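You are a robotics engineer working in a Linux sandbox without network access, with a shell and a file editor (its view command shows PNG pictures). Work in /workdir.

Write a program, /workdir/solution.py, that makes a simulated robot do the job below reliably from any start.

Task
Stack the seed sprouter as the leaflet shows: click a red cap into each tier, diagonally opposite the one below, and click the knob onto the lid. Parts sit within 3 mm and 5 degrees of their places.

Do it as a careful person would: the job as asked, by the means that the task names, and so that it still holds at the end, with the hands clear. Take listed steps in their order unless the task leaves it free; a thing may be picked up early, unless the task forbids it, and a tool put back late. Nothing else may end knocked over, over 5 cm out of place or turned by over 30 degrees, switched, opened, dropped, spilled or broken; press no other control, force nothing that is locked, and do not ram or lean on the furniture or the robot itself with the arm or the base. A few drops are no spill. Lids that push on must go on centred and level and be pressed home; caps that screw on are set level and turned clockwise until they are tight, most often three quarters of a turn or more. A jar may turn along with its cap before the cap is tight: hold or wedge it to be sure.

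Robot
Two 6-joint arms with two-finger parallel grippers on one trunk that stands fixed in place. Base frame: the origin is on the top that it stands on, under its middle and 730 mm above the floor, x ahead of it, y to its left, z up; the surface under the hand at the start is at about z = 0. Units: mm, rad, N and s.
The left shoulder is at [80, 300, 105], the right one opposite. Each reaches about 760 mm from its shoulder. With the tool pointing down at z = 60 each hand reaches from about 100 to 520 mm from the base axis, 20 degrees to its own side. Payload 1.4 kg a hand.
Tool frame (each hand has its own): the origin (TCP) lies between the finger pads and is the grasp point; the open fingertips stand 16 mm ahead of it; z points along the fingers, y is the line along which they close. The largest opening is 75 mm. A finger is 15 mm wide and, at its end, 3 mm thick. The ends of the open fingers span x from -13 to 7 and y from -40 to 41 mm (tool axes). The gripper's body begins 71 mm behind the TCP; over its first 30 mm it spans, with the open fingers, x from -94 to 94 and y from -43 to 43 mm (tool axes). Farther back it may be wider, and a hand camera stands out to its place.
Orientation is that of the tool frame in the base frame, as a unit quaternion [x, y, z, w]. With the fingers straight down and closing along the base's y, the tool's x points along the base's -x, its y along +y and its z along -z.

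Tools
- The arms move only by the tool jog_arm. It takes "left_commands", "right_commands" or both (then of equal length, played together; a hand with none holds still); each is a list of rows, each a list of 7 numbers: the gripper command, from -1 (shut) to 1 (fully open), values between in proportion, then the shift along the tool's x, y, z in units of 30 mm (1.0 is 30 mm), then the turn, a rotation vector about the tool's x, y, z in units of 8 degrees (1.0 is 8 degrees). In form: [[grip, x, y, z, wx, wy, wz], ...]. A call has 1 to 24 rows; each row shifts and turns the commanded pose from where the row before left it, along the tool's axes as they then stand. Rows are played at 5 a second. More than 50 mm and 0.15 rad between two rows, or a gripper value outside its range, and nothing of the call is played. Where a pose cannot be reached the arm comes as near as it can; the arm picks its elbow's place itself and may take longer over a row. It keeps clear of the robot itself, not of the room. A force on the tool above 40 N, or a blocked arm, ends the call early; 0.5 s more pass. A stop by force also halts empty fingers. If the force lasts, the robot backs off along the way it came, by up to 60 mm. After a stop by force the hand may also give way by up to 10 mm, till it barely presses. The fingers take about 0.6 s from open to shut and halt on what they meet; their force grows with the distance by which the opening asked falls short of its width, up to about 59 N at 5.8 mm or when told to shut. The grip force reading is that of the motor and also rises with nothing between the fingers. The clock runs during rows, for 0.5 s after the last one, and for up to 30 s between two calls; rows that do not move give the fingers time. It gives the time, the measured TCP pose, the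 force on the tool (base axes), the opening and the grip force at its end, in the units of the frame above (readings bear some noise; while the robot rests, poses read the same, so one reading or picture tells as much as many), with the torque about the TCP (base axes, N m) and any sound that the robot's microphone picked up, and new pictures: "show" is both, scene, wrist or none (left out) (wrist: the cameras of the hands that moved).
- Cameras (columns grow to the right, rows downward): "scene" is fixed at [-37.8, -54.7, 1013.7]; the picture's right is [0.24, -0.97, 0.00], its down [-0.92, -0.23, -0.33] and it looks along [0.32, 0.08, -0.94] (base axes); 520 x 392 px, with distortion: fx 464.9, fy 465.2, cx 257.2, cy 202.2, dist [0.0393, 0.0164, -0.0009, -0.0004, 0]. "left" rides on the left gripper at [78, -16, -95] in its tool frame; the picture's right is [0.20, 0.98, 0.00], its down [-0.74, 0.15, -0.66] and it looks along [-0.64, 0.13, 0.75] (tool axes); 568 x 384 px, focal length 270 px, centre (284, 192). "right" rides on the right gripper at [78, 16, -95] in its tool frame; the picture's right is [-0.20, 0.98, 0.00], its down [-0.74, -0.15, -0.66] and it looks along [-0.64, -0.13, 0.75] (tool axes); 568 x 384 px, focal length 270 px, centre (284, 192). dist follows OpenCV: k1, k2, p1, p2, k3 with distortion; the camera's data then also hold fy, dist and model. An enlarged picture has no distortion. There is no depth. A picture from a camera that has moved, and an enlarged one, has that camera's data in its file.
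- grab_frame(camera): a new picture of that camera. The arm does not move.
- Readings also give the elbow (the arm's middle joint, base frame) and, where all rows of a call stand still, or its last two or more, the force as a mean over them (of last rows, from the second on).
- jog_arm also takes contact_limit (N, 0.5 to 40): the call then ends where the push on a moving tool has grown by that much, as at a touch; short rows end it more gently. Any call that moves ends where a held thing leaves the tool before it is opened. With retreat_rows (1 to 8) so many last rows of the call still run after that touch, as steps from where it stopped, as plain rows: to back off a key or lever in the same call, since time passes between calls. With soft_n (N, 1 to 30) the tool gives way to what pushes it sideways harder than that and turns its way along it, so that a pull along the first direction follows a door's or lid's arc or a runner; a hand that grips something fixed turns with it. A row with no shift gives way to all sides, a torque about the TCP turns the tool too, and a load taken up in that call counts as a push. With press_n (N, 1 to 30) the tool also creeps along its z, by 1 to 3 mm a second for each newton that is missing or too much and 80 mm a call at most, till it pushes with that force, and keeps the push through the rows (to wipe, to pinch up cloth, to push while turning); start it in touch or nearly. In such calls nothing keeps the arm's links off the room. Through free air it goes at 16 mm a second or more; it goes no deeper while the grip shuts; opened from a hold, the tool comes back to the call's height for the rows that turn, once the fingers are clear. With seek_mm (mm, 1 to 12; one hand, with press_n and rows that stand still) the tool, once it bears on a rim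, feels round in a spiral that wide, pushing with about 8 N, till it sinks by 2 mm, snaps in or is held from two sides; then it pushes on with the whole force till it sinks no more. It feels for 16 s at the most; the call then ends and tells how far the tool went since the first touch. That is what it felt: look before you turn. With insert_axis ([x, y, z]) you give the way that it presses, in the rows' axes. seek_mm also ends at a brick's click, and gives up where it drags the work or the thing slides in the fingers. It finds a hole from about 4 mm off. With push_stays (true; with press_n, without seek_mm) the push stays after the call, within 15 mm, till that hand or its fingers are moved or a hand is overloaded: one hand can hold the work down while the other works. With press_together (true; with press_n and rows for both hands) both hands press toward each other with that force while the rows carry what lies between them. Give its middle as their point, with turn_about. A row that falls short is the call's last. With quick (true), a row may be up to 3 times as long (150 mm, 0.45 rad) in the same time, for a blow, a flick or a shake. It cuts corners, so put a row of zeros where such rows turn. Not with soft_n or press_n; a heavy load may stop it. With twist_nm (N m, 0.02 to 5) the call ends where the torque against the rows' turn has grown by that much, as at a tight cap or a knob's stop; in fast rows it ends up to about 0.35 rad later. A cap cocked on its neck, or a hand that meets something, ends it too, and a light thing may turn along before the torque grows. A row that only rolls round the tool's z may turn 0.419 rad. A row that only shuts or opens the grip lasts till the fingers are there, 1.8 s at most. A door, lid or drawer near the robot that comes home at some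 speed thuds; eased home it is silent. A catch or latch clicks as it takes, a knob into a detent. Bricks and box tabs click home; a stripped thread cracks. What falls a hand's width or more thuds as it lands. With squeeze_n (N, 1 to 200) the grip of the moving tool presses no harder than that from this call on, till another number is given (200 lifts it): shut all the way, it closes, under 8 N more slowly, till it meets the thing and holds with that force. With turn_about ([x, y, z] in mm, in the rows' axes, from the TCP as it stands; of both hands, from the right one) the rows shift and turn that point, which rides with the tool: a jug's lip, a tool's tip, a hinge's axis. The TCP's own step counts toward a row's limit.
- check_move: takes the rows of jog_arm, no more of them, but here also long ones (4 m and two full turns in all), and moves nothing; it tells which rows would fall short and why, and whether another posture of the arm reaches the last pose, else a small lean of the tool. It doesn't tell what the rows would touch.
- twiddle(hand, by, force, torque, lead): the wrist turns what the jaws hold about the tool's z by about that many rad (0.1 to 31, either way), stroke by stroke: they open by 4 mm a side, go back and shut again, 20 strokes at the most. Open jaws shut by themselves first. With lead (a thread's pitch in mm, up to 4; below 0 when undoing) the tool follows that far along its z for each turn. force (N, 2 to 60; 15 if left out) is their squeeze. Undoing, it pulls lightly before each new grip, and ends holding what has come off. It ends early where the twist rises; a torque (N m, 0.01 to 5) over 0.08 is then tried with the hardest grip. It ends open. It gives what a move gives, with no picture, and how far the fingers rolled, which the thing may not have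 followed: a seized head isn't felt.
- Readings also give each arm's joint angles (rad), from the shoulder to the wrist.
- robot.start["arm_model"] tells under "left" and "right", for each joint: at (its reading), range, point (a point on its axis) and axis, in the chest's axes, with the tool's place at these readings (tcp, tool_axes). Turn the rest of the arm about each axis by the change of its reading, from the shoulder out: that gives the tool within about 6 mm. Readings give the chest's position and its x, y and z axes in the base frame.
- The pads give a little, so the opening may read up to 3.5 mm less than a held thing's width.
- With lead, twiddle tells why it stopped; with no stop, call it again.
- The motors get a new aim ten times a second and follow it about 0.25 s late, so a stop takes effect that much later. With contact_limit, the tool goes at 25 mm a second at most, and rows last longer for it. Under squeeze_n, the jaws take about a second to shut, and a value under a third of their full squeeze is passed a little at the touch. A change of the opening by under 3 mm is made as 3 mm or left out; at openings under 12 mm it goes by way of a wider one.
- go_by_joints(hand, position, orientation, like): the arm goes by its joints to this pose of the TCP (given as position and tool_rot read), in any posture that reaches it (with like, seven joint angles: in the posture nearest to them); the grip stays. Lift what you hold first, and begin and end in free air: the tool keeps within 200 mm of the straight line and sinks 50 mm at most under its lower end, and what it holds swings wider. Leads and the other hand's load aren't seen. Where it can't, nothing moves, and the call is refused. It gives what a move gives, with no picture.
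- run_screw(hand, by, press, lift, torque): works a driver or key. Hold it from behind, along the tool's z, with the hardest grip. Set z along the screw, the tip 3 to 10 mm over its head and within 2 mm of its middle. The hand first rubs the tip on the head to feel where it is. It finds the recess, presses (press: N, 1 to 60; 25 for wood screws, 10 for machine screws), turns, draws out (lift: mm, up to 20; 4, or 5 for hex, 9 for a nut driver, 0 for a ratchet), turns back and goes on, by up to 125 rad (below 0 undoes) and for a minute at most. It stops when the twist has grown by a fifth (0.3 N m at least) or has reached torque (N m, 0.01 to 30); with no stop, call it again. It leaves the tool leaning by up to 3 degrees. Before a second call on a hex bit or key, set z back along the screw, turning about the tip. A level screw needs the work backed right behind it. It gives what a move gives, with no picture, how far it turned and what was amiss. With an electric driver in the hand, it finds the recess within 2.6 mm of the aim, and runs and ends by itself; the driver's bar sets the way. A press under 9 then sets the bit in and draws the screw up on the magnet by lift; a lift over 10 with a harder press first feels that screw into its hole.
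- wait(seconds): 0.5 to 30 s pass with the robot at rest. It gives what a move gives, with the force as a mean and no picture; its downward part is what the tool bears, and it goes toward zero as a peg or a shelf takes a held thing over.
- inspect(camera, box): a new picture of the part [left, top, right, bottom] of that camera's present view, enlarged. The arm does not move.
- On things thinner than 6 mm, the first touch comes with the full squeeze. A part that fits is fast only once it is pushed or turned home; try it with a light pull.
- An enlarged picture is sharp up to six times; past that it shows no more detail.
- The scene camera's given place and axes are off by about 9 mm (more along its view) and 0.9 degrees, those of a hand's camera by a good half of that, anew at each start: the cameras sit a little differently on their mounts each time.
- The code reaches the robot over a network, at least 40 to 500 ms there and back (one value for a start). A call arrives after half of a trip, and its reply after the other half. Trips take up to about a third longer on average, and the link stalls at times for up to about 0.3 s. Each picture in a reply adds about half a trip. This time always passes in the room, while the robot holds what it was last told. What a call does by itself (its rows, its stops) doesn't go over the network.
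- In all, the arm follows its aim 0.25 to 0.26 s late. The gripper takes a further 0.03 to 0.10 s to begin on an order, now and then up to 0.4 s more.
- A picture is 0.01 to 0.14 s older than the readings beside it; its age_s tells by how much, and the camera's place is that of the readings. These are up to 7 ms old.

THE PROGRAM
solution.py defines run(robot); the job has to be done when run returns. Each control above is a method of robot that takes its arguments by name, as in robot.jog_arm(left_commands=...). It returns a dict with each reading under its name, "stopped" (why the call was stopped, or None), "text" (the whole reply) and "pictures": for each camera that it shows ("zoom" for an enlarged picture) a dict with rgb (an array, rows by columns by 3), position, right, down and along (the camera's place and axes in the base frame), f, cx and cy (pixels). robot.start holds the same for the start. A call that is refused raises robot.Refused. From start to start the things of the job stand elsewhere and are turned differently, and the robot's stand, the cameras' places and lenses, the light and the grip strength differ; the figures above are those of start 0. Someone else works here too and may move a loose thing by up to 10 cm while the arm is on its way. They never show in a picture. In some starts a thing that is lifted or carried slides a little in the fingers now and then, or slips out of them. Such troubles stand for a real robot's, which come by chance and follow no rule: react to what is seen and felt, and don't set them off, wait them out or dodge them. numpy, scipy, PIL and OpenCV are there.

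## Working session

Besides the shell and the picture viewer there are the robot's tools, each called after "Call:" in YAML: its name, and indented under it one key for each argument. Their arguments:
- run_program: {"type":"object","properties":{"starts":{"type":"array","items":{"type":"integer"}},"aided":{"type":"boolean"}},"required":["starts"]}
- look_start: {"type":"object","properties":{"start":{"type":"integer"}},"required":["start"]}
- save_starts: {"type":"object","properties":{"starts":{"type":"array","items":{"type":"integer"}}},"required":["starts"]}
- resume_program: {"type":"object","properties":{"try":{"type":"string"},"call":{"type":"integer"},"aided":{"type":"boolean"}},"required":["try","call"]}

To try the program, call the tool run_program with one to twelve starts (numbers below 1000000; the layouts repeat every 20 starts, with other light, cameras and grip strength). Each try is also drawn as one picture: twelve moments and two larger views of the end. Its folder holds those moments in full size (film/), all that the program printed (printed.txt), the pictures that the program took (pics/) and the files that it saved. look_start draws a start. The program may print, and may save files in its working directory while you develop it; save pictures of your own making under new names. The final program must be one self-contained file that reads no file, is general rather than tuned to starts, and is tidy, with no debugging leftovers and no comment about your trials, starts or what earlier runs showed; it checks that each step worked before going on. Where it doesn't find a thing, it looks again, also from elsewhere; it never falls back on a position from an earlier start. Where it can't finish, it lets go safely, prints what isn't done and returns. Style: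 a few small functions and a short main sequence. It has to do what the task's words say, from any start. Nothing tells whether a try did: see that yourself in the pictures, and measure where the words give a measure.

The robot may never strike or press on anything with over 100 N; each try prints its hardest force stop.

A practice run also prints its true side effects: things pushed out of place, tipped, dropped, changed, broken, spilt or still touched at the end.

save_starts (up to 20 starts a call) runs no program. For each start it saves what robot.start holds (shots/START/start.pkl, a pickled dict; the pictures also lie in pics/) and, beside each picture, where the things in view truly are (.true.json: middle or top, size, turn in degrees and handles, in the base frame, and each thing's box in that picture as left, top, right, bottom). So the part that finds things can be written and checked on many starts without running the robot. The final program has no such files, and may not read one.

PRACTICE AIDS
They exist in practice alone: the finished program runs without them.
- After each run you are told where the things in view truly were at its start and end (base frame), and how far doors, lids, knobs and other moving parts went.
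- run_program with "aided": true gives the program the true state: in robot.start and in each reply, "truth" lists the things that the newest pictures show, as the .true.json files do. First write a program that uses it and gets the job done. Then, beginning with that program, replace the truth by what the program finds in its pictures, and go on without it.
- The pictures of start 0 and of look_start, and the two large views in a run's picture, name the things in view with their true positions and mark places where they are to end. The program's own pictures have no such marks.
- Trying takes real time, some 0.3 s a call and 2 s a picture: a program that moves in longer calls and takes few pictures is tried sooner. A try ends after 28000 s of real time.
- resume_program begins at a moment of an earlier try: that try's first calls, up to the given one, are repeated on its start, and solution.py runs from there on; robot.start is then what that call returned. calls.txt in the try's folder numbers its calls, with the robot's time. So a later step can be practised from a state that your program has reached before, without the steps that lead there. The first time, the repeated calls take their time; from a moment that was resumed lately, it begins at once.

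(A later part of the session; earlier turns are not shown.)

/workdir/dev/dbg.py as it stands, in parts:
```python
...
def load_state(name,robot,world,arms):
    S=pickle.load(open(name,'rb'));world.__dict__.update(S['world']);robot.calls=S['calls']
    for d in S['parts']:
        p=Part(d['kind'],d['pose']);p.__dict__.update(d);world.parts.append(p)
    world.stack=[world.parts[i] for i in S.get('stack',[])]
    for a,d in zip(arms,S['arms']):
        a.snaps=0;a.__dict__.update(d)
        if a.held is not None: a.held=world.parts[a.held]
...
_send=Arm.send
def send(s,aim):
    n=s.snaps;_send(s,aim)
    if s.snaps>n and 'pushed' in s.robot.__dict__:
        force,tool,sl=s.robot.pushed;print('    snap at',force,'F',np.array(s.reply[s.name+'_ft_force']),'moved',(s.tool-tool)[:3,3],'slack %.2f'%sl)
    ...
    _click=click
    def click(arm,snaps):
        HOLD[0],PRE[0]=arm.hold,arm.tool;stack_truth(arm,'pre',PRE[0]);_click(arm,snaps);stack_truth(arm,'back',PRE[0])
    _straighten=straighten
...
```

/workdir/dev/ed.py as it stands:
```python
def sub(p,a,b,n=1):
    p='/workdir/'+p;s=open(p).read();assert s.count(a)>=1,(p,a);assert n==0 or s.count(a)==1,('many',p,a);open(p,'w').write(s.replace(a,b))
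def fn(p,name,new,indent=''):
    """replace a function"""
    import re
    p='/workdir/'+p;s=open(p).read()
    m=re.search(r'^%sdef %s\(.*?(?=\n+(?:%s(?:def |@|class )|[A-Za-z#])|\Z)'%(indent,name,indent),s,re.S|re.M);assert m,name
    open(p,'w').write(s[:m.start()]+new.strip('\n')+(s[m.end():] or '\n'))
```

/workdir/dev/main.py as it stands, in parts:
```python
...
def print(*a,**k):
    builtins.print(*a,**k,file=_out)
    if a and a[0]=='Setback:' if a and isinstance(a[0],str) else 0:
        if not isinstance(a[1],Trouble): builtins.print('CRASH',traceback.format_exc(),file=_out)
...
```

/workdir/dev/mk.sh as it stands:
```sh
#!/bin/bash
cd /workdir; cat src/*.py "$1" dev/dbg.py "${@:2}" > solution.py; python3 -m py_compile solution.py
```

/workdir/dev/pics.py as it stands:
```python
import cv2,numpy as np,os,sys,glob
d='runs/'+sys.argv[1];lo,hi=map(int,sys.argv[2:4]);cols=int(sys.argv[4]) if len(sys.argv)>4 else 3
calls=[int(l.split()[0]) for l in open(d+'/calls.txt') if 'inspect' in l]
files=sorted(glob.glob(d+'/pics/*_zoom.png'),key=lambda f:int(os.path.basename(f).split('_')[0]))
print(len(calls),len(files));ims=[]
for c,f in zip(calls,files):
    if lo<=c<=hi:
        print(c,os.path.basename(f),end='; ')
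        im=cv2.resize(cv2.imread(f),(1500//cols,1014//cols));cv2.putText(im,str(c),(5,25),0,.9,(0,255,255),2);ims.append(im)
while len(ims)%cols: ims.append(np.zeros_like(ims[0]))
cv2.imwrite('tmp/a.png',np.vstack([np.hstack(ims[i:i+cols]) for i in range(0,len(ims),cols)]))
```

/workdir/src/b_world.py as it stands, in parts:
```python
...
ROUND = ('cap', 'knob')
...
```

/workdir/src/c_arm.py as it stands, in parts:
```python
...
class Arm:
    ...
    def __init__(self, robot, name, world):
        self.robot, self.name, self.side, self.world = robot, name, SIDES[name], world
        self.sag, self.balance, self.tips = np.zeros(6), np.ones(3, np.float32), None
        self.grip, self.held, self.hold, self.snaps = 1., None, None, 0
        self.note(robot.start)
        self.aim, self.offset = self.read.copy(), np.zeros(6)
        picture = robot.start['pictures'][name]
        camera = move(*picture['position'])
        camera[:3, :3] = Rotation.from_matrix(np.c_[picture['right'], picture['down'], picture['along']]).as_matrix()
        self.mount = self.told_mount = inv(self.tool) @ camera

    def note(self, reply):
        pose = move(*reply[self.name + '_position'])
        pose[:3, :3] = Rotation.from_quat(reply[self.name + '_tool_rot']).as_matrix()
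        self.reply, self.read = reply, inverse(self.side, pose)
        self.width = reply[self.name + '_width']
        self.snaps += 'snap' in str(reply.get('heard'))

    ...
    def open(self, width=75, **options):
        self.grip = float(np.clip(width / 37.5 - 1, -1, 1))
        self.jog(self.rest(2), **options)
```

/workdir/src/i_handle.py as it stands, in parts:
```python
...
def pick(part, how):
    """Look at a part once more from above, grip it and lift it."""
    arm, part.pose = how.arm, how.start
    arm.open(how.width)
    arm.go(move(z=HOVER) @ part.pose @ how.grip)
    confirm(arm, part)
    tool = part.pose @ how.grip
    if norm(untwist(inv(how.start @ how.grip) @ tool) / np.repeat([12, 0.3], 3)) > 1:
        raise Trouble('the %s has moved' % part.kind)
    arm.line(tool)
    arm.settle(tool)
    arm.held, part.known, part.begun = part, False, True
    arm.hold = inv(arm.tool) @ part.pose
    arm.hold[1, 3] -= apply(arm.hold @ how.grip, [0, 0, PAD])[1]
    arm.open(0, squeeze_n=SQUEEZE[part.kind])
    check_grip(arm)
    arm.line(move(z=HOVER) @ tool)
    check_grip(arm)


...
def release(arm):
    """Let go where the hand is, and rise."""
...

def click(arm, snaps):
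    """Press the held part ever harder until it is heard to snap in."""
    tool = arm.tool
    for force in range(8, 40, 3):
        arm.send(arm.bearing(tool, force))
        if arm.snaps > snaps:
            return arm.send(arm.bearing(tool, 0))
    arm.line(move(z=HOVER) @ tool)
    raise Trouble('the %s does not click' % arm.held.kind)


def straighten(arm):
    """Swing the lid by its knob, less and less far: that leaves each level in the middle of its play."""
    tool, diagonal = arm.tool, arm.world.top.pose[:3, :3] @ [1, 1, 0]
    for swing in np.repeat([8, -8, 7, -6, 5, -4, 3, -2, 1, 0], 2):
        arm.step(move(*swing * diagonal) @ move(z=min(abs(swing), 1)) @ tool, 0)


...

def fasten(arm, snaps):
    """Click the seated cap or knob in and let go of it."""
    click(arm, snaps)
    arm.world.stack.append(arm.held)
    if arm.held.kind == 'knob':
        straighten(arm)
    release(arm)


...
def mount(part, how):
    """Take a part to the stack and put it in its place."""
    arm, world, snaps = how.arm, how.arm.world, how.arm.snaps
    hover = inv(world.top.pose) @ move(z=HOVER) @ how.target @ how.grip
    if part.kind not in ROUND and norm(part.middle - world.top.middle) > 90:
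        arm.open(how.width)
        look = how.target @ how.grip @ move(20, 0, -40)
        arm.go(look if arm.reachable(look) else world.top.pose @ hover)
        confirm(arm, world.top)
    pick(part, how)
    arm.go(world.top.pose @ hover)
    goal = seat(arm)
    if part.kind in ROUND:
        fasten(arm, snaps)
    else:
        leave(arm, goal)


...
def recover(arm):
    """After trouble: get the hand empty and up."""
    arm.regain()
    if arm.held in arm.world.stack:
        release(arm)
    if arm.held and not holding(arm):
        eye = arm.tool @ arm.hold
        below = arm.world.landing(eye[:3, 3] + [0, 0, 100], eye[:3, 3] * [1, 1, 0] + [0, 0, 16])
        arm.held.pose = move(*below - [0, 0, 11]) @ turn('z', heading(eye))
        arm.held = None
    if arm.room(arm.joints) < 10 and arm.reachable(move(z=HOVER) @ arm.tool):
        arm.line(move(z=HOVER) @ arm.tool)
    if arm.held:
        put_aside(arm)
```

```bash
cd /workdir; sed -n '/===== tier 1/,$p' runs/040_start100/out.txt | grep -v "^PLAN" | cut -c1-150; grep -h "snap at" runs/040_start108/out.txt; python dev/pics.py 039_start100 330 684 5
```

```text
===== tier 1
  [177 #64] confirm base share 0.95 [-1.9 -0.9  0.5 -0.1  0.5 -0.1] w 27.0
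  [180 #65] confirm tier share 0.93 [-2.2 -0.8 -0.7  0.1 -0.2 -0.1] w 27.0
  [195 #66] check_hold tier share 0.89 [ 0.8 -0.7  0.2  0.5  0.2  1.3] w 2.7
  [207] lower tier rest 1.3 [ 0.5 -0.2] ([265.0, -139.0, 67.0], 5.0, 1, [44.0, 90.0])
  [213 #67] leave tier share 0.94 [ 0.  -0.6 -1.8 -0.1  0.6 -0.2] w 14.8
state s1.pkl at call 213
===== cap 2
  [218 #68] confirm cap share 1.00 [-0.5  0.7 -0.6  0.1  0.9 -0. ] w 41.9
  [244] lower cap rest -3.6 [-0.1  0.3] ([337.0, 309.0, 19.0], -30.0, 90, [8.0, 30.0])
  [253 #70] examine cap True [326.5 299.1  17.7] lean 91 yaw -121 ([337.0, 309.0, 19.0], -28.0, 90, [8.0, 30.0])
  [257 #71] confirm cap share 0.96 [-1.7  0.7 -0.  -1.6  0.6 -0.1] w 42.5
  [278] lower cap rest -0.0 [ 1.5 -0.7] ([337.0, 43.0, 13.0], 177.0, 17, [-1.0, 27.0])
  [287 #73] examine cap True [318.9  35.9   8.4] lean 2 yaw 28 ([332.0, 45.0, 11.0], 176.0, 0, [0.0, 22.0])
  [293 #74] confirm cap share 0.99 [-1.8  5.   0.3  0.7  0.2  0.3] w 41.8
  [309 #75] check_hold cap share 0.82 [ 1.2 -0.9  1.7  0.4 -0.4 -0. ] w 16.9
  [310 #76] confirm tier share 0.69 [ 1.1  1.  -0.   0.   0.6 -0. ] w 16.9
  [325] lower cap rest -0.8 [ 0.1 -0.6] ([291.0, -110.0, 59.0], -119.0, 2, [48.0, 71.0])
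    snap at 20 F [ 1.2  1.8 18.9] moved [-2.3  1.  -3.1] slack 0.62
state s2.pkl at call 336
===== tier 3
  [339 #77] confirm tier share 0.89 [-0.3 -0.3 -0.1 -0.2  0.3 -0.2] w 25.9
  [343 #78] confirm tier share 0.95 [-0.2  6.4  0.2  0.5  0.6  0.4] w 25.9
  [358 #79] check_hold tier share 0.86 [ 1.2 -0.1  0.9 -0.2  0.   0.8] w 2.7
  [370] lower tier rest 0.9 [-0.3  0. ] ([265.0, -139.0, 65.0], 4.0, 0, [43.0, 87.0])
  [376 #80] leave tier share 0.88 [-0.4  0.  -1.5  0.3 -0.7  0.1] w 14.8
state s3.pkl at call 376
===== cap 4
  [381 #81] confirm cap share 1.00 [-0.4 -1.1 -0.2  0.1 -0.6 -0.3] w 50.6
  [402] lower cap rest -1.5 [-0.  -0.2] ([335.0, 309.0, 19.0], 152.0, 89, [8.0, 30.0])
  [411 #83] examine cap True [325.7 300.3  17.8] lean 96 yaw -123 ([336.0, 309.0, 19.0], 150.0, 90, [9.0, 29.0])
  [414 #84] confirm cap share 0.93 [-2.1 -1.1 -0.8 -2.4 -3.2  0.1] w 41.8
  [436] lower cap rest -0.9 [0.6 0.3] ([261.0, 134.0, 23.0], 170.0, 17, [10.0, 37.0])
  [445 #86] examine cap True [242.  124.6  20.8] lean 1 yaw -20 ([253.0, 134.0, 21.0], 173.0, 0, [10.0, 32.0])
  [451 #87] confirm cap share 0.99 [-3.5  6.5  1.3  0.2  0.4  0. ] w 41.8
  [468 #88] check_hold cap share 1.00 [ 0.4 -1.2 -4.2  0.3  0.5 -0. ] w 16.6
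  [469 #89] confirm tier share 0.48 [ 0.1 -0.5  0.4 -0.1 -0.4 -0.2] w 16.6
  [488] lower cap rest 0.6 [0.1 0. ] ([238.0, -169.0, 96.0], 49.0, 1, [85.0, 107.0])
    snap at 23 F [-1.3 -1.  19.4] moved [ 0.3 -0.3 -2.5] slack 0.44
state s4.pkl at call 500
===== tier 5
  [504 #90] confirm tier share 0.72 [ 0.7  1.1  0.9 -0.5 -0.9  0.2] w 28.6
  [509 #91] confirm tier share 0.63 [-0.3  7.   1.5  0.4  0.3  0. ] w 28.6
  [528 #92] check_hold tier share 0.76 [ 1.3  0.2 -1.5  0.3 -0.5  1.2] w 2.5
  [541] lower tier rest 0.7 [-0.2  0.8] ([264.0, -139.0, 102.0], -176.0, 0, [80.0, 124.0])
  [547 #93] leave tier share 0.64 [-0.3  0.8 -1.5  0.3  1.3  0.2] w 14.6
state s5.pkl at call 547
===== cap 6
  [551 #94] confirm cap share 1.00 [-0.3 -0.1  1.1  0.2 -0.1 -0.1] w 41.6
  [call 561 jog_arm says: stopped in row 11 (right hand): the held thing left the tool; the commanded pose is now the measured one ]
Setback: the right arm stopped on its way: stopped in row 11 (right hand): the held thing left the tool; the commanded pose is now the measured one
  [568 #96] examine cap True [ 174.7 -424.    19.7] lean 90 yaw 79 ([200.0, -420.0, 19.0], -10.0, 90, [8.0, 30.0])
  [571 #97] confirm cap share 0.96 [ 1.5 -0.6 -0.7  0.1  0.4 -0. ] w 42.5
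  [594] lower cap rest -0.2 [ 1.4 -1.6] ([261.0, -486.0, 23.0], -162.0, 17, [9.0, 37.0])
  [603 #99] examine cap True [ 226.7 -489.    19.7] lean 1 yaw -40 ([251.0, -484.0, 21.0], -162.0, 0, [10.0, 32.0])
  [606 #100] confirm cap share 1.00 [ 0.7  0.3 -0.4 -0.2  0.1  0.2] w 41.8
  [call 615 go_by_joints says: stopped (right hand): the held thing left the tool; the commanded pose is now the measured one ]
Setback: the right arm stopped: stopped (right hand): the held thing left the tool; the commanded pose is now the measured one
  [621 #102] examine cap True [ 227.5 -488.2   19.8] lean 1 yaw 7 ([251.0, -484.0, 21.0], -174.0, 0, [10.0, 32.0])
  [624 #103] confirm cap share 0.98 [ 0.6  0.1 -0.2  0.2 -0.2 -0.1] w 42.1
  [640 #104] check_hold cap share 0.71 0.78 0.79 0.69 0.72 0.67 [ 1.7  2.4 -3.9  0.1 -0.   0.1] w 16.9
  [641 #105] confirm tier share 0.68 [-0.2 -0.2 -0.2 -0.1  0.6 -0.5] w 16.9
  [655] lower cap rest 9.9 [-0.4 -1.1] ([288.0, -112.0, 147.0], -88.0, 1, [136.0, 158.0])
  [701] rub False [-5.1  5.   0.8] ([288.0, -113.0, 147.0], -88.0, 2, [136.0, 159.0]) ([264.0, -139.0, 139.0], 4.0, 0, [117.0, 161.0])
  [704 #106] check_hold cap share 0.96 [-0.5 -2.8  3.4  0.5 -0.1  0. ] w 16.9
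  [705 #107] confirm tier share 0.64 [ 0.5 -0.5  0.2  0.   0.8 -0.1] w 16.9
  [722] lower cap rest -0.0 [-0.3  0.4] ([290.0, -110.0, 133.0], -88.0, 2, [122.0, 145.0])
    snap at 23 F [-0.2 -0.5 19.3] moved [-2.   0.5 -4.3] slack 0.32
state s6.pkl at call 734
===== lid 7
  [737 #108] confirm tier share 0.91 [ 1.  -0.7  0.5  0.1  0.6 -0.3] w 36.2
  [740 #109] confirm lid share 0.93 [-1.1  6.4 -0.5 -0.3 -0.2 -0.1] w 36.2
  [753 #110] check_hold lid share 0.96 [ 1.8  1.4  0.9  0.1 -0.2 -0.3] w 11.0
  [766] lower lid rest 0.6 [ 0.2 -0.3] ([263.0, -140.0, 167.0], 94.0, 1, [154.0, 180.0])
  [772 #111] leave lid share 0.90 [ 0.   0.6 -1.4  0.8  0.2  0.2] w 23.0
state s7.pkl at call 772
===== knob 8
  [776 #112] confirm knob share 1.00 [ 1.4 -1.6  0.1 -0.  -0.4 -0.1] w 54.0
  [793 #113] check_hold knob share 1.00 [ 0.5 -1.1  0.  -0.3 -0.2  0.2] w 28.8
  [794 #114] confirm lid share 0.89 [ 0.3 -0.5  0.2  1.1  0.3 -0.1] w 28.8
  [810] lower knob rest 0.1 [-0.3 -1.1] ([264.0, -140.0, 180.0], -26.0, 1, [166.0, 195.0])
    snap at 20 F [ 1.   0.6 17.3] moved [-3.  -0.3 -3.3] slack 0.24
state s8.pkl at call 841
DONE calls 845 cpu 57
state end.pkl at call 845
END b(0,0,25;0/0) t(0,0,65;270/0) t(0,0,102;90/0) t(-1,0,139;270/0) l(-1,0,166;0/0) k(-1,0,179;240/0)
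    snap at 14 F [-0.4  0.2 13.5] moved [ 0.1  0.7 -1.9] slack 0.34
    snap at 20 F [ 1.5  0.5 17.7] moved [-0.4 -0.1 -1.9] slack 0.34
    snap at 11 F [ 0.6 -1.  10.8] moved [-0.7 -0.8 -2. ] slack 0.40
    snap at 20 F [-0.3 -0.8 18.7] moved [-2.6 -1.6 -3.7] slack 0.20
553 553
358 406_zoom.png; 360 408_zoom.png; 363 412_zoom.png; 376 425_zoom.png; 377 426_zoom.png; 409 459_zoom.png; 413 463_zoom.png; 426 477_zoom.png; 441 492_zoom.png; 446 497_zoom.png; 476 528_zoom.png; 478 530_zoom.png; 481 533_zoom.png; 514 567_zoom.png; 516 569_zoom.png; 522 576_zoom.png; 537 591_zoom.png; 538 592_zoom.png; 568 623_zoom.png; 601 657_zoom.png; 604 660_zoom.png; 608 664_zoom.png; 623 680_zoom.png; 643 700_zoom.png; 648 705_zoom.png; 680 738_zoom.png; 682 740_zoom.png; 
```

```bash
cd /workdir; cat > solution.py <<'E'
def run(robot):
    print(robot.start.get('text','')[:900])
    r=robot.grab_frame(camera='right')
    s=robot.grab_frame(camera='scene')
    for t in (s.get('truth') or [])+(r.get('truth') or []):
        if t['name'] in('siphon cap','sprouting tier','sprouter base'): print(t['name'],t['centre'],t['yaw'],t['tilt'],t['foot_top_z'])
E
```

```text
(no output)
```

Call:
resume_program:
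  try: "039_start100"
  call: 724
  aided: true

```text
start 100: the program ran to its end; ended at 1441 s after 2 calls; force stops 1, the hardest at 42 N; side effects: sp cap is still touched; picture: runs/041_start100/film.png
truly, at the start (base frame, mm): sprouter base middle [265.0, -140.0, 25.0], turned 95.0 degrees; sprouting tier middle [252.0, 168.0, 32.0], turned -93.0 degrees; sprouting tier middle [419.0, 230.0, 32.0], turned -108.0 degrees; sprouting tier middle [269.0, -365.0, 32.0], turned -89.0 degrees; sprouter lid middle [417.0, -275.0, 19.0], turned 93.0 degrees; siphon cap middle [193.0, 283.0, 19.0], turned -31.0 degrees; siphon cap middle [308.0, 329.0, 19.0], turned 138.0 degrees; siphon cap middle [153.0, -434.0, 9.0], turned 52.0 degrees; sprouter knob middle [437.0, -391.0, 24.0], turned -68.0 degrees; sprouter tray board middle [331.0, 212.0, 5.0], turned -93.0 degrees; sprouter lid board middle [347.0, -412.0, 5.0], turned -89.0 degrees; leaflet middle [610.0, -100.0, 133.0], turned -90.0 degrees
truly, at the end (base frame, mm): sprouter base middle [263.0, -142.0, 25.0], turned 95.0 degrees; sprouting tier middle [262.0, -142.0, 102.0], turned -175.0 degrees; sprouting tier middle [261.0, -143.0, 139.0], turned 5.0 degrees; sprouting tier middle [263.0, -142.0, 65.0], turned 5.0 degrees; sprouter lid middle [419.0, -261.0, 18.0], turned 91.0 degrees; siphon cap middle [236.0, -172.0, 95.0], turned 80.0 degrees; siphon cap middle [288.0, -112.0, 58.0], turned -159.0 degrees; siphon cap middle [287.0, -113.0, 132.0], turned 79.0 degrees; sprouter knob middle [438.0, -391.0, 24.0], turned -68.0 degrees; leaflet middle [610.0, -100.0, 133.0], turned -90.0 degrees; sprouter lid board middle [347.0, -412.0, 5.0], turned -89.0 degrees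; sprouter tray board middle [331.0, 212.0, 5.0], turned -93.0 degrees
time: 1439.7
left_position: [192.6, 519.9, 258.7]
left_tool_rot: [-0.442, 0.847, 0.156, 0.25]
left_ft_force: [-0.2, 1.5, 0.8]
left_moment: [-0.01, 0.05, 0.05]
left_width: 14.8
left_gripper_force: 0.1
left_joint angles: [-1.007, -0.309, 0.0, 1.599, 1.255, 1.59, -0.051]
left_elbow: [28.0, 249.1, 356.1]
right_position: [280.1, -99.1, 148.5]
right_tool_rot: [0.72, -0.683, -0.054, -0.11]
right_ft_force: [1.3, 1.3, 4.1]
right_moment: [-0.13, 0.24, 0.02]
right_width: 16.7
right_gripper_force: 33.7
right_joint angles: [0.785, 0.01, 0.0, 1.709, 1.203, 1.457, -0.826]
right_elbow: [76.1, -283.9, 368.9]
chest position: [0.0, 0.0, 105.2]
chest axes: [[1.0, 0.0, 0.0], [0.0, 1.0, 0.0], [0.0, 0.0, 1.0]]
stops so far: 1, the hardest at 42 N
sprouter base [263.0, -142.0, 25.0] 95.0 0 [0.0, 50.0]
sprouting tier [262.0, -142.0, 102.0] -175.0 0 [80.0, 124.0]
sprouting tier [261.0, -143.0, 139.0] 5.0 0 [117.0, 161.0]
sprouting tier [263.0, -142.0, 65.0] 5.0 0 [43.0, 87.0]
siphon cap [236.0, -172.0, 95.0] 80.0 0 [84.0, 106.0]
siphon cap [288.0, -112.0, 58.0] -159.0 0 [47.0, 69.0]
siphon cap [287.0, -113.0, 132.0] 79.0 1 [121.0, 143.0]
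sprouter base [263.0, -142.0, 25.0] 95.0 0 [0.0, 50.0]
sprouting tier [262.0, -142.0, 102.0] -175.0 0 [80.0, 124.0]
sprouting tier [261.0, -143.0, 139.0] 5.0 0 [117.0, 161.0]
sprouting tier [263.0, -142.0, 65.0] 5.0 0 [43.0, 87.0]
siphon cap [236.0, -172.0, 95.0] 80.0 0 [84.0, 106.0]
siphon cap [288.0, -112.0, 58.0] -159.0 0 [47.0, 69.0]
siphon cap [287.0, -113.0, 132.0] 79.0 1 [121.0, 143.0]
```

```bash
cd /workdir; cat > solution.py <<'E'
def run(robot):
    print('\n'.join(l for l in robot.start.get('text','').split('\n') if not l.startswith(('left','chest','right_elbow'))))
    s=robot.grab_frame(camera='scene')
    for t in (s.get('truth') or []):
        if t['name'] in('siphon cap','sprouting tier') and t['centre'][2]>120: print(t['name'],t['centre'],t['yaw'],t['tilt'],t['foot_top_z'])
E
```

```text
(no output)
```

Call:
resume_program:
  try: "039_start100"
  call: 723
  aided: true

```text
start 100: the program ran to its end; ended at 1439 s after 1 calls; force stops 1, the hardest at 42 N; side effects: sp cap is still touched; picture: runs/042_start100/film.png
truly, at the start (base frame, mm): sprouter base middle [265.0, -140.0, 25.0], turned 95.0 degrees; sprouting tier middle [252.0, 168.0, 32.0], turned -93.0 degrees; sprouting tier middle [419.0, 230.0, 32.0], turned -108.0 degrees; sprouting tier middle [269.0, -365.0, 32.0], turned -89.0 degrees; sprouter lid middle [417.0, -275.0, 19.0], turned 93.0 degrees; siphon cap middle [193.0, 283.0, 19.0], turned -31.0 degrees; siphon cap middle [308.0, 329.0, 19.0], turned 138.0 degrees; siphon cap middle [153.0, -434.0, 9.0], turned 52.0 degrees; sprouter knob middle [437.0, -391.0, 24.0], turned -68.0 degrees; sprouter tray board middle [331.0, 212.0, 5.0], turned -93.0 degrees; sprouter lid board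 middle [347.0, -412.0, 5.0], turned -89.0 degrees; leaflet middle [610.0, -100.0, 133.0], turned -90.0 degrees
truly, at the end (base frame, mm): sprouter base middle [263.0, -142.0, 25.0], turned 95.0 degrees; sprouting tier middle [262.0, -142.0, 102.0], turned -175.0 degrees; sprouting tier middle [261.0, -143.0, 139.0], turned 5.0 degrees; sprouting tier middle [263.0, -142.0, 65.0], turned 5.0 degrees; sprouter lid middle [419.0, -261.0, 18.0], turned 91.0 degrees; siphon cap middle [236.0, -172.0, 95.0], turned 80.0 degrees; siphon cap middle [288.0, -112.0, 58.0], turned -159.0 degrees; siphon cap middle [287.0, -113.0, 132.0], turned 79.0 degrees; sprouter knob middle [438.0, -391.0, 24.0], turned -68.0 degrees; leaflet middle [610.0, -100.0, 133.0], turned -90.0 degrees; sprouter lid board middle [347.0, -412.0, 5.0], turned -89.0 degrees; sprouter tray board middle [331.0, 212.0, 5.0], turned -93.0 degrees
time: 1438.5
right_position: [280.2, -99.2, 148.4]
right_tool_rot: [0.72, -0.683, -0.054, -0.111]
right_ft_force: [1.6, 1.0, 3.1]
right_moment: [-0.13, 0.24, 0.03]
right_width: 16.7
right_gripper_force: 33.8
right_joint angles: [0.785, 0.01, 0.0, 1.709, 1.203, 1.459, -0.826]
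heard: snap
stops so far: 1, the hardest at 42 N
stopped (right hand): the force on the tool passed its limit at 42 N (the readings are from after the stop); the commanded pose is now the measured one
sprouting tier [261.0, -143.0, 139.0] 5.0 0 [117.0, 161.0]
```

```bash
cd /workdir; grep -n "snaps" src/*.py dev/dbg.py | cut -c1-160; cat > tmp/e1.py <<'E'
exec(open('/workdir/dev/ed.py').read())
sub('src/c_arm.py',"self.grip, self.held, self.hold, self.snaps = 1., None, None, 0","self.grip, self.held, self.hold, self.snapped = 1., None, None, False")
sub('src/c_arm.py',"self.snaps += 'snap' in","self.snapped |= 'snap' in")
sub('src/i_handle.py',"arm.held, part.known, part.begun = part, False, True","arm.held, arm.snapped, part.known, part.begun = part, False, False, True")
sub('src/i_handle.py',"def click(arm, snaps):","def click(arm):")
sub('src/i_handle.py',"if arm.snaps > snaps:","if arm.snapped:")
fn('src/i_handle.py','fasten','''
def let_be(arm):
    """Count the clicked cap or knob to the stack and let go of it."""
    if arm.held not in arm.world.stack:
        arm.world.stack.append(arm.held)
        if arm.held.kind == 'knob':
            straighten(arm)
    release(arm)
''')
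sub('src/i_handle.py',"let_be(arm)","finish(arm)")
sub('src/i_handle.py',"arm, world, snaps = how.arm, how.arm.world, how.arm.snaps","arm, world = how.arm, how.arm.world")
sub('src/i_handle.py',"""        fasten(arm, snaps)
""","""        click(arm)
        finish(arm)
""")
sub('src/i_handle.py',"""    if arm.held in arm.world.stack:
        release(arm)
""","""    if arm.held and arm.held.kind in ROUND and arm.snapped:      # the jolt of the click can stop the arm
        finish(arm)
""")
sub('dev/dbg.py',"a.snaps=0;","a.snapped=False;")
sub('dev/dbg.py',"n=s.snaps;_send(s,aim)\n    if s.snaps>n and","n=s.snapped;_send(s,aim)\n    if s.snapped>n and")
sub('dev/dbg.py',"def click(arm,snaps):","def click(arm):")
sub('dev/dbg.py',"_click(arm,snaps)","_click(arm)")
E
python tmp/e1.py; sed -n '/^def click/,/^def leave/p' src/i_handle.py; grep -c "does not get to its place" runs/0{30,33,38,40}_*/out.txt | grep -v ":0"; grep -h -B3 "does not get to its place" runs/0{30,33,38,40}_*/out.txt | grep -v "^--" | cut -c1-140 | tail -50
```

```text
src/c_arm.py:14:        self.grip, self.held, self.hold, self.snaps = 1., None, None, 0
src/c_arm.py:27:        self.snaps += 'snap' in str(reply.get('heard'))
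src/i_handle.py:123:def click(arm, snaps):
src/i_handle.py:128:        if arm.snaps > snaps:
src/i_handle.py:146:def fasten(arm, snaps):
src/i_handle.py:148:    click(arm, snaps)
src/i_handle.py:171:    arm, world, snaps = how.arm, how.arm.world, how.arm.snaps
src/i_handle.py:182:        fasten(arm, snaps)
dev/dbg.py:40:        a.snaps=0;a.__dict__.update(d)
dev/dbg.py:85:    n=s.snaps;_send(s,aim)
dev/dbg.py:86:    if s.snaps>n and 'pushed' in s.robot.__dict__:
dev/dbg.py:96:    def click(arm,snaps):
dev/dbg.py:97:        HOLD[0],PRE[0]=arm.hold,arm.tool;stack_truth(arm,'pre',PRE[0]);_click(arm,snaps);stack_truth(arm,'back',PRE[0])
def click(arm):
    """Press the held part ever harder until it is heard to snap in."""
    tool = arm.tool
    for force in range(8, 40, 3):
        arm.send(arm.bearing(tool, force))
        if arm.snapped:
            return arm.send(arm.bearing(tool, 0))
    arm.line(move(z=HOVER) @ tool)
    raise Trouble('the %s does not click' % arm.held.kind)


def straighten(arm):
    """Swing the lid by its knob, less and less far: that leaves each level in the middle of its play."""
    tool, diagonal = arm.tool, arm.world.top.pose[:3, :3] @ [1, 1, 0]
    for swing in np.repeat([8, -8, 7, -6, 5, -4, 3, -2, 1, 0], 2):
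        arm.step(move(*swing * diagonal) @ move(z=min(abs(swing), 1)) @ tool, 0)


def sits(pose, goal):
    error = inv(goal) @ pose
    return norm(error[:2, 3]) < 10 and error[2, 3] < 3 and lean(error) < radians(2) and abs(heading(error)) < 0.1


def finish(arm):
    """Count the clicked cap or knob to the stack and let go of it."""
    if arm.held not in arm.world.stack:
        arm.world.stack.append(arm.held)
        if arm.held.kind == 'knob':
            straighten(arm)
    release(arm)


def leave(arm, goal):
runs/033_start80/out.txt:2
runs/033_start81/out.txt:1
runs/038_start92/out.txt:1
runs/040_start108/out.txt:1
PLAN cap left 0.55 lean 90 rough w 50.4 from [181.4 275.6  19.9] to [305. 365.   9.] tilts 0 0
PLAN cap right 1.00 last  w 42 from [276.6 125.6  20.2] to [ 220.3 -172.3   83.7] tilts 1 0
  [419 #91] confirm cap share 0.98 [-2.4  5.6 -0.  -0.2 -0.2  0.3] w 41.6
Setback: the right hand does not get to its place
PLAN cap left 0.55 lean 90 rough w 50.4 from [181.4 275.6  19.9] to [305. 365.   9.] tilts 0 0
PLAN cap right 0.85 last  w 42 from [274.1 131.2  20.2] to [ 220.3 -172.3   83.7] tilts 11 12
  [437 #92] confirm cap share 0.96 [ 3.9 -1.3  0.5 -0.3 -0.8  0. ] w 41.6
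Setback: the right hand does not get to its place
  [call 272 go_by_joints REFUSED it found no way there; nothing moved ]
  [call 274 go_by_joints REFUSED it found no way there; nothing moved ]
  [call 276 go_by_joints REFUSED it found no way there; nothing moved ]
Setback: the left hand does not get to its place
PLAN cap left 0.83 lean 90  w 42 from [394.6 257.1  18.1] to [380. 245.  19.] tilts 22 22
PLAN cap left -0.05 lean 100 rough w 50.4 from [235.1 445.2   7.7] to [245.  470.   12.4] tilts -30 -32
  [350 #82] confirm cap share 1.00 [ -3.4  -0.7  -0.1  -4.2 -10.    0.6] w 50.3
Setback: the left hand does not get to its place
===== cap 6
PLAN cap right -0.41 lean 19  w 42 from [ 184.4 -375.3   10. ] to [ 260.  -460.     2.9] tilts -21 49
  [649 #101] confirm cap share 0.99 [ 0.6 -0.1  1.8  0.6  0.9  0.1] w 41.6
Setback: the right hand does not get to its place
```

```bash
cd /workdir; grep -n -E "Setback|rough|cap True" runs/040_start108/out.txt | cut -c1-150; awk '{print $1,$2,$4}' runs/039_start108/calls.txt | awk '$3=="inspect"{printf "%s ",$1}'; 
```

```text
12:  [153 #56] examine cap True [ 184.4 -375.3   10. ] lean 89 yaw -30 ([179.0, -376.0, 9.0], 150.0, 90, [0.0, 18.0])
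13:  [159 #58] examine cap True [245.5 365.8  19.2] lean 90 yaw 180 ([222.0, 371.0, 19.0], -178.0, 90, [10.0, 28.0])
14:  [163 #60] examine cap True [328.8 405.   19.8] lean 90 yaw -8 ([305.0, 411.0, 19.0], 173.0, 90, [10.0, 28.0])
33:  [245 #69] examine cap True [332.7 390.2  19. ] lean 90 yaw -81 ([309.0, 398.0, 19.0], -169.0, 90, [8.0, 30.0])
39:  [281 #72] examine cap True [337.4 381.3  20.1] lean 1 yaw 57 ([313.0, 388.0, 21.0], 164.0, 0, [10.0, 32.0])
63:  [401 #82] examine cap True [258.1 126.5   9.7] lean 0 yaw -67 ([238.0, 133.0, 11.0], -167.0, 0, [0.0, 22.0])
70:Setback: the cap does not click
72:  [484 #87] examine cap True [ 377.8 -141.5    9.2] lean 90 yaw -176 ([365.0, -139.0, 9.0], -85.0, 90, [-2.0, 20.0])
74:PLAN cap right 0.58 lean 90 rough w 50.4 from [ 377.8 -141.5    9.2] to [ 440. -145.    9.] tilts 0 0
77:  [522 #90] examine cap True [ 434.7 -142.1    9.4] lean 90 yaw 27 ([420.0, -137.0, 9.0], -63.0, 90, [-2.0, 20.0])
82:  [556 #93] examine cap True [ 305.8 -340.    20.9] lean 2 yaw 82 ([297.0, -337.0, 21.0], 95.0, 0, [10.0, 32.0])
102:Setback: the right hand does not get to its place
103:PLAN cap right 0.33 lean 90 rough w 50.4 from [ 184.9 -375.6   11.6] to [ 260. -460.    9.] tilts -10 -10
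106:  [720 #104] examine cap True [ 249.3 -466.8   10.3] lean 89 yaw -161 ([243.0, -465.0, 9.0], 110.0, 90, [-2.0, 20.0])
110:  [757 #107] examine cap True [ 246.  -474.3   10.9] lean 1 yaw 43 ([241.0, -471.0, 11.0], -145.0, 0, [0.0, 22.0])
4 6 8 10 12 14 17 19 21 23 26 28 30 34 36 38 40 42 44 47 49 51 53 56 58 60 65 69 72 75 78 81 84 87 90 93 95 98 103 107 110 113 116 119 122 125 127 129 132 135 137 140 142 145 147 149 151 153 157 159 161 163 167 169 171 173 175 179 184 188 203 222 227 258 260 263 289 291 294 310 311 336 339 351 364 368 398 400 406 417 418 452 455 471 485 490 515 540 565 598 600 604 632 634 639 644 678 680 683 716 718 724 729 766 768 774 783 820 822 829 841 842 871 874 892 912 916 929 930 945 
```

```bash
cd /workdir; sed -n '63,73p;99,106p' runs/040_start108/out.txt | cut -c1-170; grep -h -B4 "does not click" runs/0{28,29,30,33,38,40}_*/out.txt | cut -c1-150; python dev/pics.py 039_start108 400 720 5
```

```text
  [401 #82] examine cap True [258.1 126.5   9.7] lean 0 yaw -67 ([238.0, 133.0, 11.0], -167.0, 0, [0.0, 22.0])
PLAN cap right -0.34 lean 19  w 42 from [ 184.4 -375.3   10. ] to [ 260.  -460.     2.9] tilts -21 49
PLAN cap right 0.85 last  w 42 from [258.1 126.5   9.7] to [318.6 -79.1  84.5] tilts 12 12
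  [407 #83] confirm cap share 1.00 [-0.5  7.3  4.8  0.2  1.1 -0.1] w 41.6
  [425 #84] check_hold cap share 0.60 0.58 0.63 0.64 0.68 0.64 [ 1.   8.7 -8.5 -0.2  0.  -0.1] w 16.9
  [426 #85] confirm tier share 0.64 [ 1.   5.3  1.2 -0.4  0.2 -0.5] w 16.9
  [442] lower cap rest 3.6 [0.4 0.5] ([303.0, -80.0, 110.0], -80.0, 1, [99.0, 121.0])
Setback: the cap does not click
  [475] lower cap rest -6.5 [0.9 0.5] ([374.0, -139.0, 19.0], -155.0, 46, [3.0, 34.0])
  [484 #87] examine cap True [ 377.8 -141.5    9.2] lean 90 yaw -176 ([365.0, -139.0, 9.0], -85.0, 90, [-2.0, 20.0])
PLAN cap right -0.34 lean 19  w 42 from [ 184.4 -375.3   10. ] to [ 260.  -460.     2.9] tilts -21 49
===== cap 6
PLAN cap right -0.41 lean 19  w 42 from [ 184.4 -375.3   10. ] to [ 260.  -460.     2.9] tilts -21 49
  [649 #101] confirm cap share 0.99 [ 0.6 -0.1  1.8  0.6  0.9  0.1] w 41.6
Setback: the right hand does not get to its place
PLAN cap right 0.33 lean 90 rough w 50.4 from [ 184.9 -375.6   11.6] to [ 260. -460.    9.] tilts -10 -10
  [674 #102] confirm cap share 0.97 [ 0.2 -1.  -1.1  0.1  0.3 -0.1] w 50.7
  [711] lower cap rest 1.4 [ 1.1 -1. ] ([244.0, -466.0, 9.0], 110.0, 90, [0.0, 18.0])
  [720 #104] examine cap True [ 249.3 -466.8   10.3] lean 89 yaw -161 ([243.0, -465.0, 9.0], 110.0, 90, [-2.0, 20.0])
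  [305 #79] confirm cap share 0.96 [ 1.  -1.2 -1.4  0.8 -3.7  0.5] w 42.2
  [318 #80] check_hold cap share 0.62 0.63 0.67 0.98 [ -0.3  -1.   -7.4   2.  -11.3   0.1] w 17.1
  [319 #81] confirm tier share 0.48 [ 0.  -1.   0.1 -0.7  0.2 -0.3] w 17.1
  [332] lower cap rest 5.5 [-0.5  0. ] ([284.0, -21.0, 72.0], 13.0, 9, [59.0, 84.0])
Setback: the cap does not click
--
  [407 #83] confirm cap share 1.00 [-0.5  7.3  4.8  0.2  1.1 -0.1] w 41.6
  [425 #84] check_hold cap share 0.60 0.58 0.63 0.64 0.68 0.64 [ 1.   8.7 -8.5 -0.2  0.  -0.1] w 16.9
  [426 #85] confirm tier share 0.64 [ 1.   5.3  1.2 -0.4  0.2 -0.5] w 16.9
  [442] lower cap rest 3.6 [0.4 0.5] ([303.0, -80.0, 110.0], -80.0, 1, [99.0, 121.0])
Setback: the cap does not click
130 130
400 447_zoom.png; 406 454_zoom.png; 417 465_zoom.png; 418 466_zoom.png; 452 501_zoom.png; 455 504_zoom.png; 471 521_zoom.png; 485 535_zoom.png; 490 540_zoom.png; 515 566_zoom.png; 540 592_zoom.png; 565 617_zoom.png; 598 651_zoom.png; 600 653_zoom.png; 604 657_zoom.png; 632 686_zoom.png; 634 688_zoom.png; 639 693_zoom.png; 644 698_zoom.png; 678 733_zoom.png; 680 735_zoom.png; 683 739_zoom.png; 716 772_zoom.png; 718 774_zoom.png; 
```

View /workdir/tmp/a.png

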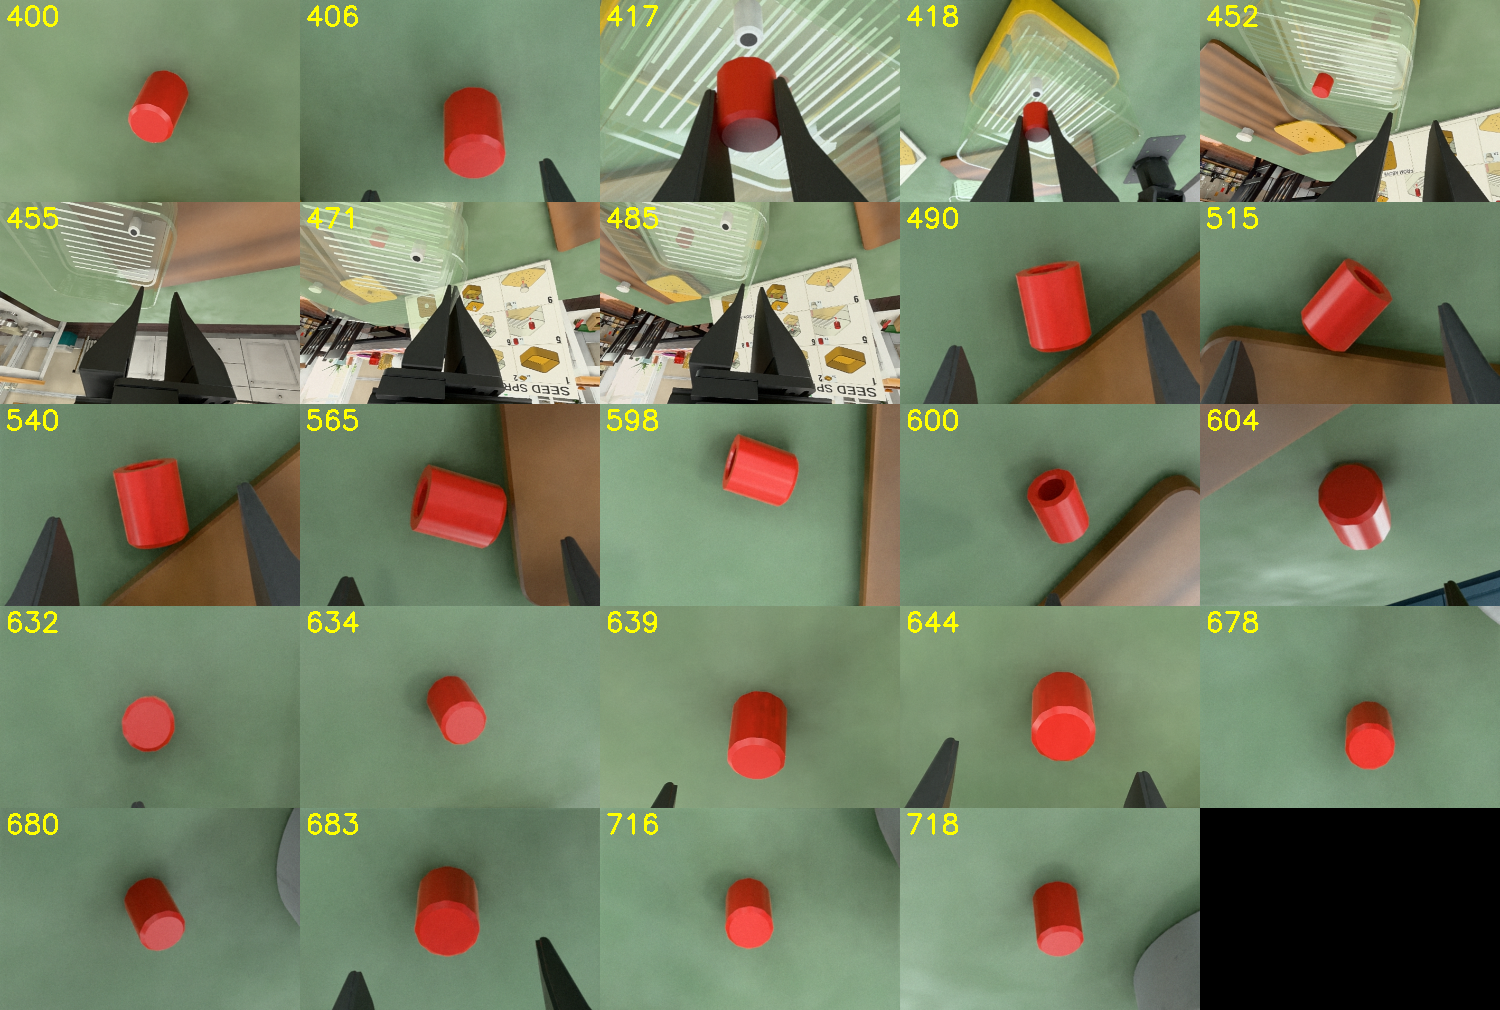

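```bash
cd /workdir; cat dev/v_fit.py; python dev/v_fit.py "040_108:84 040_100:75,104,106 038_94:80" 3 1 2>&1 | tail -5; grep -h "check_hold cap" runs/0{30,33,38,40}_*/out.txt | awk '{s=0;for(i=6;i<=NF;i++){if($i~/^[01]\.[0-9][0-9]$/){if($i>s)s=$i}else break};printf "%.1f\n",s}' | sort | uniq -c
```

```text
exec(open('/workdir/dev/lib.py').read())
ims=[]
for spec in sys.argv[1].split():
    r,idx=spec.split(':');L,arms,V=load(glob.glob('runs/'+r.replace('_','_start'))[0])
    for i in map(int,idx.split(',')):
        v=V[i];kind,P=v.e['fit'];hold='hold' in v.tag
        G=inv(v.arm.mount)@v.e['held'][1] if hold else P
        Q,s=fit(v,Part(kind,G),G,3 if hold else 8 if kind not in ROUND else 4)
        ims.append(draw(v,Q,kind,lab(v.raw,f'{r} {i} {v.tag} {s:.2f}'),(255,0,255)))
montage(ims,int(sys.argv[2]),scale=float(sys.argv[3]))
      1 0.0
      4 0.7
      3 0.8
      3 0.9
     92 1.0
```

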